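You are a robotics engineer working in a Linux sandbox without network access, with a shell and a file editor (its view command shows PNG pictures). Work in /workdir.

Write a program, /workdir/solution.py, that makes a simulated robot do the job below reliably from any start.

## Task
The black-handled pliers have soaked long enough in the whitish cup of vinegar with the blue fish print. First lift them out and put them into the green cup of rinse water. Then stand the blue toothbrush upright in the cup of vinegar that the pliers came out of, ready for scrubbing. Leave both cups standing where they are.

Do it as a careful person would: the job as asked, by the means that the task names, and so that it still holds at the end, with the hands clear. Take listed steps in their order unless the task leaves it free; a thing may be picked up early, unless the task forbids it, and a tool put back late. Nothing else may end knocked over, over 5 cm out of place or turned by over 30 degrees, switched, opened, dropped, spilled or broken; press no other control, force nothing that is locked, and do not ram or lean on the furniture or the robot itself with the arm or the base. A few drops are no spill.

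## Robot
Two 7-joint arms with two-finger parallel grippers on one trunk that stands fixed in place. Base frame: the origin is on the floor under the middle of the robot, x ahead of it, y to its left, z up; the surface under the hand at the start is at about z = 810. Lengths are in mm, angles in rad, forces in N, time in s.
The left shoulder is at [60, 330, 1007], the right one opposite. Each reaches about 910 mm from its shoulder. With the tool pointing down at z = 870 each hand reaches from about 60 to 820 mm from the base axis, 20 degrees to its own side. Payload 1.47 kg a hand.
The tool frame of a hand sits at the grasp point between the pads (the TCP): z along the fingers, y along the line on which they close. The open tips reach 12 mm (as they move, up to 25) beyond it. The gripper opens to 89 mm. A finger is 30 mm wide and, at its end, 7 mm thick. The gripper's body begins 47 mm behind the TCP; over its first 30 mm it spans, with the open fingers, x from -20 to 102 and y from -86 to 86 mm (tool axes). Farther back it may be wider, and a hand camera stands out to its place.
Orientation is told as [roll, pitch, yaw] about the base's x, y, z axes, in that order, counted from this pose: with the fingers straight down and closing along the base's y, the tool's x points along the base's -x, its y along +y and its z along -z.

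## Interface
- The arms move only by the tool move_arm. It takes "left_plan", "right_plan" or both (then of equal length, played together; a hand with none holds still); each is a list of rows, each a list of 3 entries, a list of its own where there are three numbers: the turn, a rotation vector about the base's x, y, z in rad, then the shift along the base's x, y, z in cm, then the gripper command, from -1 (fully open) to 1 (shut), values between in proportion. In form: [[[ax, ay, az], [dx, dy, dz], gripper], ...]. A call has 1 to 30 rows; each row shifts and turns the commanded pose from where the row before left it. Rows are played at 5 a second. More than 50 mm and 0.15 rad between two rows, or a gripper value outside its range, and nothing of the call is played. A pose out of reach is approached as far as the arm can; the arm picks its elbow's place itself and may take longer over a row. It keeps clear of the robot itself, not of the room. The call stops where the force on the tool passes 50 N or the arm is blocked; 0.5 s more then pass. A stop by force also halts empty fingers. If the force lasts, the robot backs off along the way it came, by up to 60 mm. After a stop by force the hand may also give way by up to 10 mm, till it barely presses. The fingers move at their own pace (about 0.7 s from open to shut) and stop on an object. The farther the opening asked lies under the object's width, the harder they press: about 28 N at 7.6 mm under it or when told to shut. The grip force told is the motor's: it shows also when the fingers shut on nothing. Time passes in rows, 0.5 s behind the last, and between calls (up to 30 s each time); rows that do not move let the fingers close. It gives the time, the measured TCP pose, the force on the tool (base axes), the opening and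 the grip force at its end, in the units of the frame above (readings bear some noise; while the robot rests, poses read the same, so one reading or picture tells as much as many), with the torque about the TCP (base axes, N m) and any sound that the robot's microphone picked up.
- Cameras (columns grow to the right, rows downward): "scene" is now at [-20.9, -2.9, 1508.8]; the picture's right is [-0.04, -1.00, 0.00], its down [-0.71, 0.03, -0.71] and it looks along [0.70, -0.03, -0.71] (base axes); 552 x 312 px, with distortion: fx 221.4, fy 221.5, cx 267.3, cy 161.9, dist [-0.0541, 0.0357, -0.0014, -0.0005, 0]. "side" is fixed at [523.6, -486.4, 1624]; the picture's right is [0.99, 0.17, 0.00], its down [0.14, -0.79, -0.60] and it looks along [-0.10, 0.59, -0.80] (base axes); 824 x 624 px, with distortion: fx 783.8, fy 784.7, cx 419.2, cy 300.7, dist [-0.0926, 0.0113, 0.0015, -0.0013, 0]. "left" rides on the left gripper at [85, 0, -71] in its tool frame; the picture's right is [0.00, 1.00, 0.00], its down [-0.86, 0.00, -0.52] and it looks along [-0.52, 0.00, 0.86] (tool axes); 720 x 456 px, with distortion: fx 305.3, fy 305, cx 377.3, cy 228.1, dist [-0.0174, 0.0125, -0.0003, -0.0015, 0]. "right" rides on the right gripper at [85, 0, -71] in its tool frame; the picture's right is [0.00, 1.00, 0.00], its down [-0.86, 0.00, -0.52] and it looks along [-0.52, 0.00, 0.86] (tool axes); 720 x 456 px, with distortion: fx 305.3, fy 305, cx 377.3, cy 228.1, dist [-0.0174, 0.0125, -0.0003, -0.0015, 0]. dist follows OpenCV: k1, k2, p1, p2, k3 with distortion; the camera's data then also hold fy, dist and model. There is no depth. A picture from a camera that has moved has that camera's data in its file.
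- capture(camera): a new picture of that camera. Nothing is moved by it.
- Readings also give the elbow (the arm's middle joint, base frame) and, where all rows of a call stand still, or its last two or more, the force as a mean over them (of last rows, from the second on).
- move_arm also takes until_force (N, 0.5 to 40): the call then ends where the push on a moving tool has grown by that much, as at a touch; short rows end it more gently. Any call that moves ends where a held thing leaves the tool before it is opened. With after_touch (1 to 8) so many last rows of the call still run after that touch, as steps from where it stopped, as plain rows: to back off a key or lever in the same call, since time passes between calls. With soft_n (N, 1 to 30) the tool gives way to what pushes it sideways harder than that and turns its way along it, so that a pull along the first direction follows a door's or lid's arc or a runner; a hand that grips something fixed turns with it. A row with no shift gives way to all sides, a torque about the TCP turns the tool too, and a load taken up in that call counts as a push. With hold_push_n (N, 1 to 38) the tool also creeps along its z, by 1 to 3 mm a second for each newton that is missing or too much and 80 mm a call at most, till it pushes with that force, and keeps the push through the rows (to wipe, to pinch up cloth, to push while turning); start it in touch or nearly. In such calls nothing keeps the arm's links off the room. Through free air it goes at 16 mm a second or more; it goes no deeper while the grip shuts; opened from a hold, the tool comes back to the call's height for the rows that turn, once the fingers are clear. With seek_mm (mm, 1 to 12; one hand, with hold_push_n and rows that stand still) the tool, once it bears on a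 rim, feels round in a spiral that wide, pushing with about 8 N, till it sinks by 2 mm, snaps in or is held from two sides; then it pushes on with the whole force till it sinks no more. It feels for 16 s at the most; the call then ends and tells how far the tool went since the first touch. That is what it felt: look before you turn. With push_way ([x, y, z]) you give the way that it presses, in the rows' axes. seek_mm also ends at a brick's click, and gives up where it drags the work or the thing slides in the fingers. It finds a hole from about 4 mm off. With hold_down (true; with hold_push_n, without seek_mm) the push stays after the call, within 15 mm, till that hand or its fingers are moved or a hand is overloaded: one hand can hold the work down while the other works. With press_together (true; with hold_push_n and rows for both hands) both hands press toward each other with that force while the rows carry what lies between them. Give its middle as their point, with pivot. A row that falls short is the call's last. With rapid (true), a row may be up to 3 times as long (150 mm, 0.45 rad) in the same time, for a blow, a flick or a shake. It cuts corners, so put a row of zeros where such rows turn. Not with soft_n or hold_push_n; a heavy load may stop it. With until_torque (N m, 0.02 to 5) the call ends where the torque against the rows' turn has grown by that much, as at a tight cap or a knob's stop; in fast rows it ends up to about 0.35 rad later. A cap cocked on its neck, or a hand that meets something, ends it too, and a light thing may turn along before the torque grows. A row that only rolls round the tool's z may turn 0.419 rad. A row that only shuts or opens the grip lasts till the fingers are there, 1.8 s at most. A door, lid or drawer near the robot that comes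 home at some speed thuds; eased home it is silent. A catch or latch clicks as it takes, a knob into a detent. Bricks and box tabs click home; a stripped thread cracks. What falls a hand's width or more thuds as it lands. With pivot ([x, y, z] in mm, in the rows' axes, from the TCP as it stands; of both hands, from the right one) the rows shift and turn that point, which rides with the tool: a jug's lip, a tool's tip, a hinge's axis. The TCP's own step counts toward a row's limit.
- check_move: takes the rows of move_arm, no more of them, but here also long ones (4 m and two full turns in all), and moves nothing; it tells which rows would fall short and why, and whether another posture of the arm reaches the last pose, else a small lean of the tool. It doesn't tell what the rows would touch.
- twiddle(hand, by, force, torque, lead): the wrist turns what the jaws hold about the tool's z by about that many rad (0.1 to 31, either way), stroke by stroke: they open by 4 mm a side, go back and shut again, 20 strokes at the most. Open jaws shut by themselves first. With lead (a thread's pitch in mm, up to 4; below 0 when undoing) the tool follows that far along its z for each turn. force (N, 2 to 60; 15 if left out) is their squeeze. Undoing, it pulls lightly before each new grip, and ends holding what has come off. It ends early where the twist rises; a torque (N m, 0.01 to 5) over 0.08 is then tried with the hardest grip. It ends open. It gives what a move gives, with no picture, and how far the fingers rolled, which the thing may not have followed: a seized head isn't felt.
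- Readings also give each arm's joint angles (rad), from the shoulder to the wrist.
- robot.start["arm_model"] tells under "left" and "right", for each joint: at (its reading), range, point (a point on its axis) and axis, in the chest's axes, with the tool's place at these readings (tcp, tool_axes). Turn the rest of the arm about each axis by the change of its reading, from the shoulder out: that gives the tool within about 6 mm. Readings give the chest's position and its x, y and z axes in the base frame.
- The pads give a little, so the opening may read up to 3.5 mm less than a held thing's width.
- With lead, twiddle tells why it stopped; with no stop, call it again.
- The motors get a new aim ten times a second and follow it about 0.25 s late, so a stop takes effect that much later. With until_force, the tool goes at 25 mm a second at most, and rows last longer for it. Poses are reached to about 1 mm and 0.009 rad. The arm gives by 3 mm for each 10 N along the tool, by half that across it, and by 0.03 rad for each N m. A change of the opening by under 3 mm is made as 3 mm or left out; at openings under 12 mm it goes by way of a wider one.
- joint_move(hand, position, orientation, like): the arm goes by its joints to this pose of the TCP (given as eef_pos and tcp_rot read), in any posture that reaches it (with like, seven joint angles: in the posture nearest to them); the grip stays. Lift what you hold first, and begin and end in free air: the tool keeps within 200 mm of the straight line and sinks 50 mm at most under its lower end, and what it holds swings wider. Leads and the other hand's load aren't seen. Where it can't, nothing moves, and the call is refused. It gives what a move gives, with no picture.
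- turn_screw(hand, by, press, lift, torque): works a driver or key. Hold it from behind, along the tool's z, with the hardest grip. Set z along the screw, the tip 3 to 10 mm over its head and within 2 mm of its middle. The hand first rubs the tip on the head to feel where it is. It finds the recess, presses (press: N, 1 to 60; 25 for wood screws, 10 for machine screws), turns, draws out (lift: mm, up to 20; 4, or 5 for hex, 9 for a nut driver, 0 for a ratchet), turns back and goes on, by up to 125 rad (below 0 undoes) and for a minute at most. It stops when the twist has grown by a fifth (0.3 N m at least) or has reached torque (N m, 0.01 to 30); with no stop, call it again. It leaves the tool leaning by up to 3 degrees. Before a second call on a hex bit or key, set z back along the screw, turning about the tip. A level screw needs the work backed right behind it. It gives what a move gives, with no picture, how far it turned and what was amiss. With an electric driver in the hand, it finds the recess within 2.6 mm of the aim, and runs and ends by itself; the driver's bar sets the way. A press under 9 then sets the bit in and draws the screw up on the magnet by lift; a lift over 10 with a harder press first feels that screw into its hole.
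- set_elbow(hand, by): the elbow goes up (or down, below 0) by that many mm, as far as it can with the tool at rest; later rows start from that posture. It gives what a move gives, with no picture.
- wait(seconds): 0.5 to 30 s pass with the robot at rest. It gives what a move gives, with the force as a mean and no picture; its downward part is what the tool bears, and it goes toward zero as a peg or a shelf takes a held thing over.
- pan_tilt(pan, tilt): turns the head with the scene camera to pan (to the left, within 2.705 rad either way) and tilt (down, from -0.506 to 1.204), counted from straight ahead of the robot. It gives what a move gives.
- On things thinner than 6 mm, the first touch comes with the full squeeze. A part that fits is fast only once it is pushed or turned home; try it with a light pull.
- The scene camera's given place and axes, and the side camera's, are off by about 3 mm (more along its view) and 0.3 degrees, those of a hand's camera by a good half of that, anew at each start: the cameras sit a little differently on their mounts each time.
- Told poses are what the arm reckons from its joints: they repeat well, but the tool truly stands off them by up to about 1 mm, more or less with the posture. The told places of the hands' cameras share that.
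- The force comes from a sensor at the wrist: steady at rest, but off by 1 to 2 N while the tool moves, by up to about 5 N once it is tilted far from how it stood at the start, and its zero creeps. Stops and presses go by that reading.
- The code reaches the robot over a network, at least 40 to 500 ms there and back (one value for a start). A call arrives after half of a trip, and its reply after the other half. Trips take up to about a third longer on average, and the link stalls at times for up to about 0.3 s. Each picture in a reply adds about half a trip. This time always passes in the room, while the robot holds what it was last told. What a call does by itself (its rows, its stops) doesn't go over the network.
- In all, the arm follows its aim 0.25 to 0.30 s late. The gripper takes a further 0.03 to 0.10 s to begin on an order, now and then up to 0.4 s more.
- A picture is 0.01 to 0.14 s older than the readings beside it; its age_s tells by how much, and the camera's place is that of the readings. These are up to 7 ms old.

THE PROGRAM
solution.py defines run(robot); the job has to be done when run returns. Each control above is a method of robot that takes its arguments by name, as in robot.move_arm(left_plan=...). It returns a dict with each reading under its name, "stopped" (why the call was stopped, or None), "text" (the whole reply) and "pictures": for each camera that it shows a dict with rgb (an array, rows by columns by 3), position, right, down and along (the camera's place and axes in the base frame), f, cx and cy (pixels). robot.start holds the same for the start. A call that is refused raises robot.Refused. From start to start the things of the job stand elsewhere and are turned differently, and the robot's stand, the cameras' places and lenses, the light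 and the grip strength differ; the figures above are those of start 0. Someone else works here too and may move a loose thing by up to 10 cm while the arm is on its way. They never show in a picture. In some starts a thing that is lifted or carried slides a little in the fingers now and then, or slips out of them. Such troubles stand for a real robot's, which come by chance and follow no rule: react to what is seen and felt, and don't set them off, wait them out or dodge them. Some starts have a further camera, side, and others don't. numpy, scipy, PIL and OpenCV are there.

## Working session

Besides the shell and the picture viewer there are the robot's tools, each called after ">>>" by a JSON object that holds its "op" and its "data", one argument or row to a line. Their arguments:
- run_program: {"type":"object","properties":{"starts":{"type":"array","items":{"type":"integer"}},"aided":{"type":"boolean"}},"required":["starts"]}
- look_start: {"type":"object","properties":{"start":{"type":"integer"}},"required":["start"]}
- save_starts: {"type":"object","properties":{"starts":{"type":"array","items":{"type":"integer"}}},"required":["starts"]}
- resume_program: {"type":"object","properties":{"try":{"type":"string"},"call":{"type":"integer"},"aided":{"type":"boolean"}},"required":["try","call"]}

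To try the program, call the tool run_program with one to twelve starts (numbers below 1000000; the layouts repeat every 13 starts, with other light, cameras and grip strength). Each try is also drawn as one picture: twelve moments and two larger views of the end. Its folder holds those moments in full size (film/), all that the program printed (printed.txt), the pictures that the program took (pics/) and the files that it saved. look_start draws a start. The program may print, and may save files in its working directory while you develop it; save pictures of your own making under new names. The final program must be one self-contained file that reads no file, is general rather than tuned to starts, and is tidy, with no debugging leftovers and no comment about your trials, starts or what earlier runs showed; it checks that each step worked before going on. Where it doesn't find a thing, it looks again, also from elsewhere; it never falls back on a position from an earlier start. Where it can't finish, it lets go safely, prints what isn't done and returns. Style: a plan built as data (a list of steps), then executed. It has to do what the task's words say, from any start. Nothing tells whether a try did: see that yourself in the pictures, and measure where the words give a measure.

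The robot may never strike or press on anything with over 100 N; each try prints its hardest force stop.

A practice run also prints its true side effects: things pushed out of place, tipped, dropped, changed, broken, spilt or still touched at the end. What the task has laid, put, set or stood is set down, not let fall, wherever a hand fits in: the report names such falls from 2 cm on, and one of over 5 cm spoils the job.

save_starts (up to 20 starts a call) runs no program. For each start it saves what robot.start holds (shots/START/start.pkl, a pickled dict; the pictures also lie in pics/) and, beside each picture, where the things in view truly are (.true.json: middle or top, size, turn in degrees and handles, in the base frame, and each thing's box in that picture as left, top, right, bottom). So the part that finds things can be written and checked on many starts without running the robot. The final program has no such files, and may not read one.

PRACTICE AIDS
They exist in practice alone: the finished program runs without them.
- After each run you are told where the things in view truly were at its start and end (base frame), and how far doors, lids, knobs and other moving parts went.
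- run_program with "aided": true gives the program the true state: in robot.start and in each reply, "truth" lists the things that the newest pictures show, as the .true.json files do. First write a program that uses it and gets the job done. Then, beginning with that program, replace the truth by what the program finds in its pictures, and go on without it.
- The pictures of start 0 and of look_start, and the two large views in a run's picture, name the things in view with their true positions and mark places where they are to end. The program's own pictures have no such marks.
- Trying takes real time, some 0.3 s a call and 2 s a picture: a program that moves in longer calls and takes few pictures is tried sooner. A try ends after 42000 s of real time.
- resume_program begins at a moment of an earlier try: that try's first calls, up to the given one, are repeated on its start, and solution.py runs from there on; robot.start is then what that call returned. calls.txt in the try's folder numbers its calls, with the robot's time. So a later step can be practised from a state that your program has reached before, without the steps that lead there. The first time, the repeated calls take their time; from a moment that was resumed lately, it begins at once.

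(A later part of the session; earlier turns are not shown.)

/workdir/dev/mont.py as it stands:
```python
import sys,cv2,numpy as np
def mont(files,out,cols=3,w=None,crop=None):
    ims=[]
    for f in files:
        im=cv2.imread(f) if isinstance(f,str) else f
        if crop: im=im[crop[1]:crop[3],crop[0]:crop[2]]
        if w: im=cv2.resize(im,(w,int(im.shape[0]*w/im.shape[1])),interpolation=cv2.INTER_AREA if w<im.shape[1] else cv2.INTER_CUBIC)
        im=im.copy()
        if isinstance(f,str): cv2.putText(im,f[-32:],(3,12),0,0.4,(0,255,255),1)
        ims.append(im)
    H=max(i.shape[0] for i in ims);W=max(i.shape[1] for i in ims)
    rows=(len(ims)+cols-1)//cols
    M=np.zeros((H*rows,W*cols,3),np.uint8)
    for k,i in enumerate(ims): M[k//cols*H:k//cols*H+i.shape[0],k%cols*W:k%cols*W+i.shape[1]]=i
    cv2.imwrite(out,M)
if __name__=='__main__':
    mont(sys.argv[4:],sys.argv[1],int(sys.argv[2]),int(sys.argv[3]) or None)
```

View /workdir/dev/m1.png

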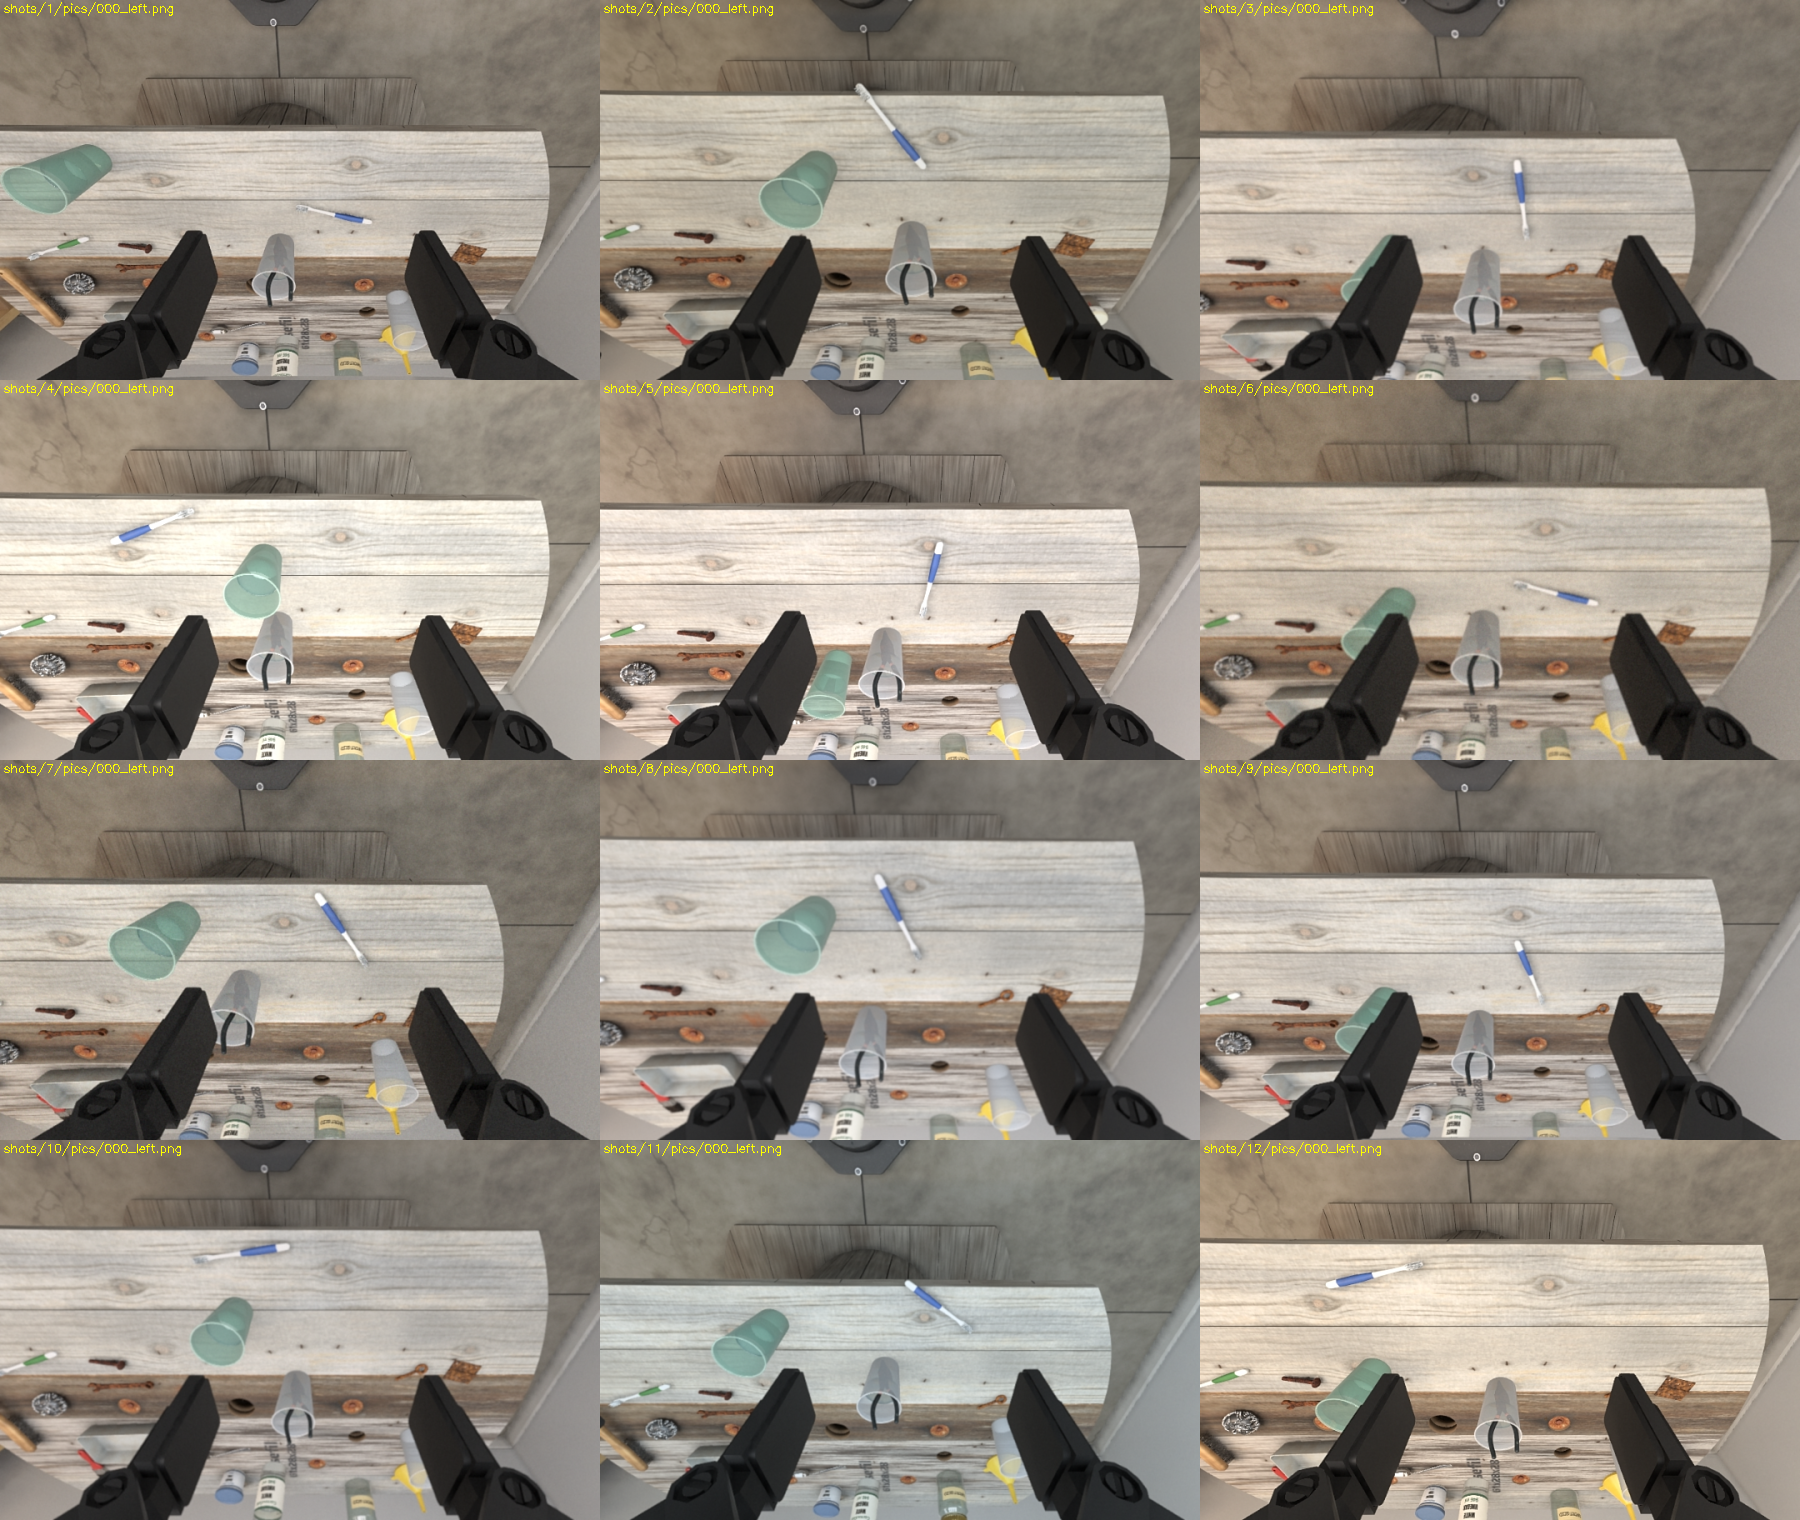

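View /workdir/dev/m2.png

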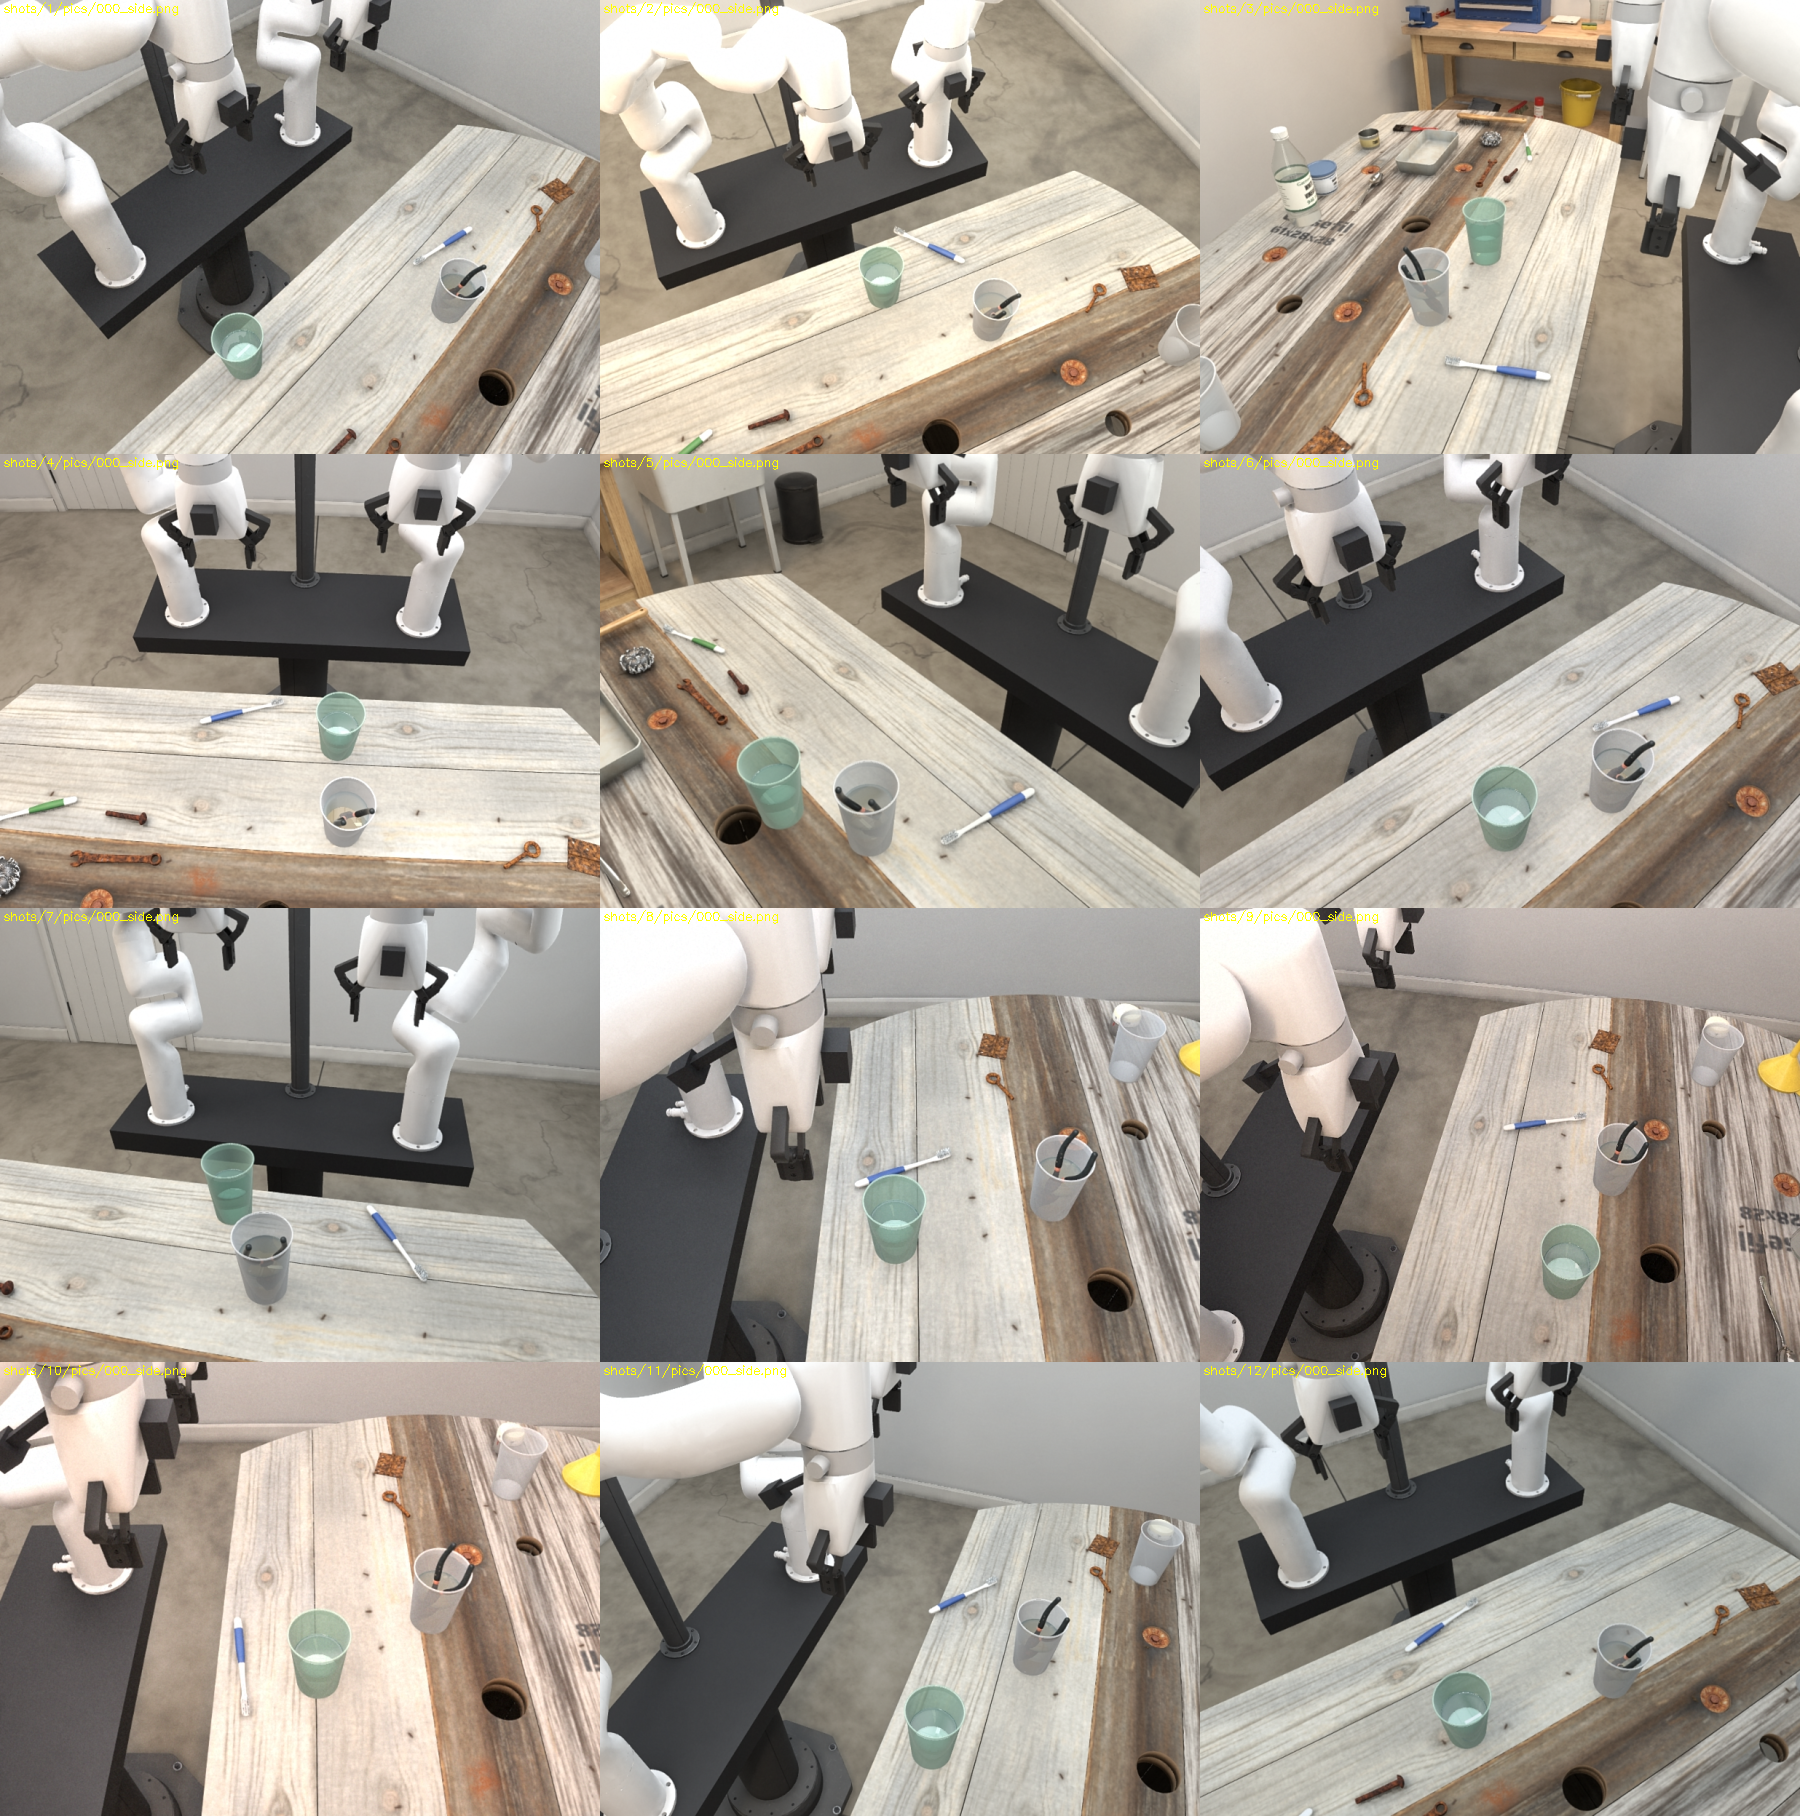

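```bash
cd /workdir; cat > dev/base.py <<'E'
import numpy as np, cv2, pickle, time
from scipy.spatial.transform import Rotation as Rot
R0=np.diag([-1.,1.,-1.])
def rotm(v): return Rot.from_rotvec(v).as_matrix()
def pose(r,h): return np.array(r[h+'_eef_pos'],float), Rot.from_euler('xyz',r[h+'_tcp_rot']).as_matrix()@R0
class B:
    def __init__(s,robot):
        s.r=robot; s.last=robot.start; s.g={'left':-1,'right':-1}; s.n=0
    def rows(s,h,p,R,step=45,astep=0.14,g=None):
        p0,Ra=pose(s.last,h); w=Rot.from_matrix(R@Ra.T).as_rotvec(); d=np.array(p,float)-p0
        n=int(max(1,np.ceil(np.linalg.norm(d)/step),np.ceil(np.linalg.norm(w)/astep)))
        if g is not None: s.g[h]=g
        return [[list(w/n),list(d/n/10),s.g[h]] for _ in range(n)]
    def go(s,h,p,R,step=45,astep=0.14,g=None,**k):
        rows=s.rows(h,p,R,step,astep,g)
        while rows:
            s.last=s.r.move_arm(**{h+'_plan':rows[:30]},**k); rows=rows[30:]
            if s.last['stopped']: print('STOP',s.last['stopped']); break
        q,Q=pose(s.last,h)
        print('go',h,np.round(p,1),'err',np.round(q-p,1),round(np.linalg.norm(Rot.from_matrix(R@Q.T).as_rotvec()),3),'F',s.last[h+'_force'],'w',s.last[h+'_width'],list(s.last.get('pictures',{})),s.last['clock'])
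        return s.last
    def grip(s,h,width):
        s.g[h]=float(np.clip(1-2*width/88.8,-1,1))
        s.last=s.r.move_arm(**{h+'_plan':[[[0,0,0],[0,0,0],s.g[h]]]})
        print('grip',h,width,s.last[h+'_width'],s.last[h+'_gripper_force'],s.last[h+'_force'])
    def snap(s,cam,name):
        r=s.r.capture(camera=cam); pickle.dump(r,open(f'{name}.pkl','wb')); return r
def thing(r,n):
    for t in r['truth']:
        if t['name']==n: return t
E
cat dev/base.py > solution.py; cat >> solution.py <<'E'
def run(robot):
    b=B(robot)
    print(robot.start['truth'])
    c=np.array(thing(robot.start,'fish print cup')['centre']); c[2]=944
    h='left'
    r=b.go(h,c+[0,0,120],R0); print(r['text']); print(r.keys())
    r=b.snap(h,'a0'); print(r['text']); print(r.keys())
    b.go(h,c+[0,0,50],R0); b.snap(h,'a1')
    for i,yaw in enumerate([0.43,1.2,2.0,-0.6,-1.14]):
        R=rotm([0,0,yaw])@R0
        b.go(h,c+[0,0,55],R); b.snap(h,f'b{i}'); print(b.last['left_joint angles'])
    R=rotm([0,0,0.43])@rotm([0,-0.7,0])@R0
    b.go(h,c+[-70,-30,60],R); b.snap(h,'c0')
    R=rotm([0,0,-1.14])@rotm([0,-0.7,0])@R0
    b.go(h,c+[-30,70,60],R); b.snap(h,'c1')
    b.snap('side','s0')
    t=np.array(thing(robot.start,'blue toothbrush')['centre'])
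    b.go(h,[450,50,1050],R0)
    b.go(h,t+[0,0,90],R0); b.snap(h,'t0')
    b.go(h,t+[0,0,70],rotm([0,0,-1.34])@R0); b.snap(h,'t1')
    b.go(h,t+[0,60,60],rotm([0,0,-1.34])@rotm([0,-0.6,0])@R0); b.snap(h,'t2')
    b.go(h,t+[0,0,250],R0)
    try:
        print(robot.check_move(left_plan=[[[0,0,0],[60,0,0],-1]]))
    except Exception as e: print('E',e)
    print(robot.check_move(left_plan=[[[0,0,0],[10,0,0],-1]]))
E
```

```text
(no output)
```

>>> {"op": "run_program", "data": {
  "starts": [0],
  "aided": true
}}

```text
start 0: the program ran to its end; ended at 35 s after 29 calls; force stops 0; side effects: none; picture: runs/002_start0/film.png
truly, at the start (base frame, mm): long-nose pliers middle [622.0, 154.0, 889.0], turned -155.0 degrees; rinse cup middle [567.0, -144.0, 877.0], turned 76.0 degrees; blue toothbrush middle [448.0, -2.0, 818.0], turned 13.0 degrees; pliers handle middle [613.0, 178.0, 893.0], turned to -0.0 degrees (shut 0.0, open 42.0); fish print cup middle [611.0, 160.0, 877.0], turned -90.0 degrees
truly, at the end (base frame, mm): long-nose pliers middle [622.0, 154.0, 889.0], turned -155.0 degrees; rinse cup middle [567.0, -144.0, 877.0], turned 76.0 degrees; blue toothbrush middle [448.0, -2.0, 818.0], turned 13.0 degrees; soak cup top [611.0, 160.0, 814.0], turned -90.0 degrees; pliers handle middle [613.0, 178.0, 893.0], turned to -0.0 degrees (shut 0.0, open 42.0); fish print cup middle [611.0, 160.0, 877.0], turned -90.0 degrees
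truly, parts that move: pliers handle turns from 0 (shut) to 42 (open) degrees: -0 at the start, -0 to -0 on the way, -0 at the end
 [448.  -2. 908.] err [-0.5 -1.7 -0.2] 0.009 F [-0.1, -0.3, -0.1] w 88.8 [] 27.4
go left [448.  -2. 888.] err [0.3 2.1 0. ] 0.009 F [0.5, 0.1, -0.1] w 88.8 [] 30.2
go left [448.  58. 878.] err [  0.1 -17.6   2.9] 0.173 F [-0.1, -0.2, 0.3] w 88.8 [] 32.0
go left [ 448.   -2. 1068.] err [ 0.2  0.8 -0.6] 0.009 F [0.5, 0.1, 0.1] w 88.8 [] 34.8
{'stopped': None, 'text': 'left hand would fall short: row 1 (row 1: joint 1 at its end (1 is at the shoulder); short by 484.0 mm and 0.0 rad; no clear posture reaches the last pose from here)', 'left hand would fall short': 'row 1 (row 1: joint 1 at its end (1 is at the shoulder); short by 484.0 mm and 0.0 rad; no clear posture reaches the last pose from here)', 'truth': [{'name': 'long-nose pliers', 'centre': [622.0, 154.0, 889.0], 'size': [161.0, 49.0, 11.0], 'yaw': -155.0, 'tilt': 70, 'foot_top_z': [811.0, 967.0]}, {'name': 'rinse cup', 'centre': [567.0, -144.0, 877.0], 'size': [91.0, 91.0, 134.0], 'yaw': 76.0, 'tilt': 0, 'foot_top_z': [810.0, 944.0]}, {'name': 'blue toothbrush', 'centre': [448.0, -2.0, 818.0], 'size': [190.0, 15.0, 17.0], 'yaw': 13.0, 'tilt': 0, 'foot_top_z': [810.0, 827.0], 'handles': [[411.0, -11.0, 814.0]]}, {'name': 'pliers handle', 'centre': [613.0, 178.0, 893.0], 'handles': [[623.0, 197.0, 942.0]], 'moves': 'turns', 'axis': [-0.86, -0.39, 0.34], 'pivot': [606.0, 162.0, 858.0], 'now': -0.0, 'shut_open': [0.0, 42.0]}, {'name': 'fish print cup', 'centre': [611.0, 160.0, 877.0], 'size': [91.0, 91.0, 134.0], 'yaw': -90.0, 'tilt': 0, 'foot_top_z': [810.0, 944.0]}], 'pictures': {}}
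{'stopped': None, 'text': 'every row is in reach', 'every row is in reach': '', 'truth': [{'name': 'long-nose pliers', 'centre': [622.0, 154.0, 889.0], 'size': [161.0, 49.0, 11.0], 'yaw': -155.0, 'tilt': 70, 'foot_top_z': [811.0, 967.0]}, {'name': 'rinse cup', 'centre': [567.0, -144.0, 877.0], 'size': [91.0, 91.0, 134.0], 'yaw': 76.0, 'tilt': 0, 'foot_top_z': [810.0, 944.0]}, {'name': 'blue toothbrush', 'centre': [448.0, -2.0, 818.0], 'size': [190.0, 15.0, 17.0], 'yaw': 13.0, 'tilt': 0, 'foot_top_z': [810.0, 827.0], 'handles': [[411.0, -11.0, 814.0]]}, {'name': 'pliers handle', 'centre': [613.0, 178.0, 893.0], 'handles': [[623.0, 197.0, 942.0]], 'moves': 'turns', 'axis': [-0.86, -0.39, 0.34], 'pivot': [606.0, 162.0, 858.0], 'now': -0.0, 'shut_open': [0.0, 42.0]}, {'name': 'fish print cup', 'centre': [611.0, 160.0, 877.0], 'size': [91.0, 91.0, 134.0], 'yaw': -90.0, 'tilt': 0, 'foot_top_z': [810.0, 944.0]}], 'pictures': {}}
```

```bash
cd /workdir; ls runs/002_start0 runs/002_start0/*/; cat runs/002_start0/printed.txt | cut -c1-400 | sed -n 2,70p; cat runs/002_start0/calls.txt | cut -c1-150 | head -8
```

```text
runs/002_start0:
a0.pkl
a1.pkl
b0.pkl
b1.pkl
b2.pkl
b3.pkl
b4.pkl
c0.pkl
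c1.pkl
calls.txt
film
film.png
pics
printed.txt
s0.pkl
solution.py
t0.pkl
t1.pkl
t2.pkl

runs/002_start0/film/:
00_0s.png
01_0s.png
02_6s.png
03_6s.png
04_16s.png
05_16s.png
06_23s.png
07_23s.png
08_30s.png
09_30s.png
10_35s.png
11_35s.png

runs/002_start0/pics/:
000_left.json
000_left.png
000_right.json
000_right.png
000_scene.json
000_scene.png
000_side.json
000_side.png
002_left.json
002_left.png
004_left.json
004_left.png
007_left.json
007_left.png
009_left.json
009_left.png
011_left.json
011_left.png
014_left.json
014_left.png
016_left.json
016_left.png
018_left.json
018_left.png
021_left.json
021_left.png
022_side.json
022_side.png
025_left.json
025_left.png
028_left.json
028_left.png
030_left.json
030_left.png
go left [ 611.  160. 1064.] err [-0.2  0.9  0.7] 0.0 F [-0.1, -0.1, 0.0] w 88.8 [] 2.7
clock: 2.7
left_eef_pos: [610.8, 160.9, 1064.7]
left_tcp_rot: [0.0, 0.0, 0.0]
left_force: [-0.1, -0.1, 0.0]
left_moment: [0.01, -0.01, 0.0]
left_width: 88.8
left_gripper_force: 0.0
left_joint angles: [2.648, -0.681, -1.855, 1.258, -0.651, 1.642, -2.478]
left_elbow: [255.9, 377.9, 1225.9]
right_eef_pos: [369.0, -131.2, 1230.5]
right_tcp_rot: [0.0, 0.0, 0.0]
right_force: [0.0, -0.1, 0.1]
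right_moment: [0.0, 0.0, 0.0]
right_width: 88.8
right_gripper_force: 0.0
right_joint angles: [1.038, -0.244, -0.361, 1.501, -0.089, 1.868, -2.48]
right_elbow: [64.0, -359.0, 1303.1]
left joints allow a turn about the tool's z of: [0.698, -5.76]
chest position: [0.1, 0.1, 1007.1]
chest axes: [[1.0, 0.0, 0.0], [0.0, 1.0, 0.0], [0.0, 0.0, 1.0]]
head pan, tilt: [-0.035, 0.789]
dict_keys(['stopped', 'text', 'clock', 'left_eef_pos', 'left_tcp_rot', 'left_force', 'left_moment', 'left_width', 'left_gripper_force', 'left_joint angles', 'left_elbow', 'right_eef_pos', 'right_tcp_rot', 'right_force', 'right_moment', 'right_width', 'right_gripper_force', 'right_joint angles', 'right_elbow', "left joints allow a turn about the tool's z of", 'chest position', 'chest axes', 'head p
taken
dict_keys(['stopped', 'text', 'taken', 'truth', 'pictures'])
go left [611. 160. 994.] err [ 0.2  0.1 -0.3] 0.0 F [-0.2, 0.1, -0.1] w 88.8 [] 4.7
go left [611. 160. 999.] err [ 0.5 -0.9 -0.2] 0.003 F [0.1, 0.0, 0.0] w 88.8 [] 6.5
[2.594, -0.668, -1.92, 1.461, -0.627, 1.445, -2.032]
go left [611. 160. 999.] err [-0.6  0.3  0. ] 0.003 F [-0.1, 0.1, -0.2] w 88.8 [] 8.5
[2.658, -0.574, -2.07, 1.473, -0.504, 1.395, -1.33]
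go left [611. 160. 999.] err [-0.3 -0.1 -0.4] 0.006 F [0.1, 0.2, 0.1] w 88.8 [] 10.8
[2.733, -0.515, -2.197, 1.477, -0.417, 1.365, -0.588]
go left [611. 160. 999.] err [ 0.4  0.4 -0.2] 0.006 F [0.2, -0.1, -0.2] w 88.8 [] 15.6
[2.545, -0.782, -1.772, 1.447, -0.757, 1.515, -3.0]
go left [611. 160. 999.] err [-0.6  0.4 -0.1] 0.254 F [-0.2, 0.1, 0.0] w 88.8 [] 17.2
[2.691, -1.484, -1.004, 1.389, -1.576, 2.143, -3.063]
go left [ 541.  130. 1004.] err [ 0.2 -1.1  0.3] 0.007 F [0.0, -0.3, -0.3] w 88.8 [] 20.4
go left [ 581.  230. 1004.] err [ -6.2 -16.3  -0.8] 0.256 F [0.2, -0.3, -0.3] w 88.8 [] 23.4
go left [ 450   50 1050] err [0.  0.3 0.1] 0.01 F [0.5, -0.2, -0.1] w 88.8 [] 26.0
go left [448.  -2. 908.] err [-0.5 -1.7 -0.2] 0.009 F [-0.1, -0.3, -0.1] w 88.8 [] 27.4
go left [448.  -2. 888.] err [0.3 2.1 0. ] 0.009 F [0.5, 0.1, -0.1] w 88.8 [] 30.2
go left [448.  58. 878.] err [  0.1 -17.6   2.9] 0.173 F [-0.1, -0.2, 0.3] w 88.8 [] 32.0
go left [ 448.   -2. 1068.] err [ 0.2  0.8 -0.6] 0.009 F [0.5, 0.1, 0.1] w 88.8 [] 34.8
{'stopped': None, 'text': 'left hand would fall short: row 1 (row 1: joint 1 at its end (1 is at the shoulder); short by 484.0 mm and 0.0 rad; no clear posture reaches the last pose from here)', 'left hand would fall short': 'row 1 (row 1: joint 1 at its end (1 is at the shoulder); short by 484.0 mm and 0.0 rad; no clear posture reaches the last pose from here)', 'truth': [{'name': 'long-nose plie
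{'stopped': None, 'text': 'every row is in reach', 'every row is in reach': '', 'truth': [{'name': 'long-nose pliers', 'centre': [622.0, 154.0, 889.0], 'size': [161.0, 49.0, 11.0], 'yaw': -155.0, 'tilt': 70, 'foot_top_z': [811.0, 967.0]}, {'name': 'rinse cup', 'centre': [567.0, -144.0, 877.0], 'size': [91.0, 91.0, 134.0], 'yaw': 76.0, 'tilt': 0, 'foot_top_z': [810.0, 944.0]}, {'name': 'blue toothb
1 2.7 s move_arm
2 2.8 s capture
3 4.7 s move_arm
4 4.8 s capture
5 6.5 s move_arm
6 6.5 s capture
7 8.5 s move_arm
8 8.6 s capture
```

```bash
cd /workdir; cat > dev/view.py <<'E'
import pickle,numpy as np,cv2,sys
from mont import mont
def load(f):
    r=pickle.load(open(f,'rb')); 
    return list(r['pictures'].values())[0] if 'pictures' in r else r
def proj(pic,P):
    P=np.atleast_2d(np.asarray(P,float))-pic['position']
    z=P@pic['along']; x=P@pic['right']/z; y=P@pic['down']/z
    k1,k2,p1,p2,k3=pic['dist']; r2=x*x+y*y; s=1+k1*r2+k2*r2*r2+k3*r2**3
    return np.c_[pic['f']*(x*s+2*p1*x*y+p2*(r2+2*x*x))+pic['cx'],pic['fy']*(y*s+p1*(r2+2*y*y)+2*p2*x*y)+pic['cy']]
def bgr(pic): return np.ascontiguousarray(pic['rgb'][...,::-1])
def crop(pic,P,half,out,im=None):
    u=proj(pic,P)[0]; im=bgr(pic) if im is None else im
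    s=out/(2*half)
    M=np.array([[s,0,out/2-u[0]*s],[0,s,out/2-u[1]*s]])
    return cv2.warpAffine(im,M,(out,out),flags=cv2.INTER_CUBIC)
E
cd dev; python3 -c "
from view import *
ims=[crop(load(f'../runs/002_start0/{n}.pkl'),[611,160,915],130,500) for n in 'a0 a1 b0 b1 b2 b3 c0 c1'.split()]
mont(ims,'m1.png',4)
ims=[crop(load(f'../runs/002_start0/{n}.pkl'),[448,-2,818],220,600) for n in 't0 t1 t2'.split()]
mont(ims,'m2.png',3)
"
```

```text
(no output)
```

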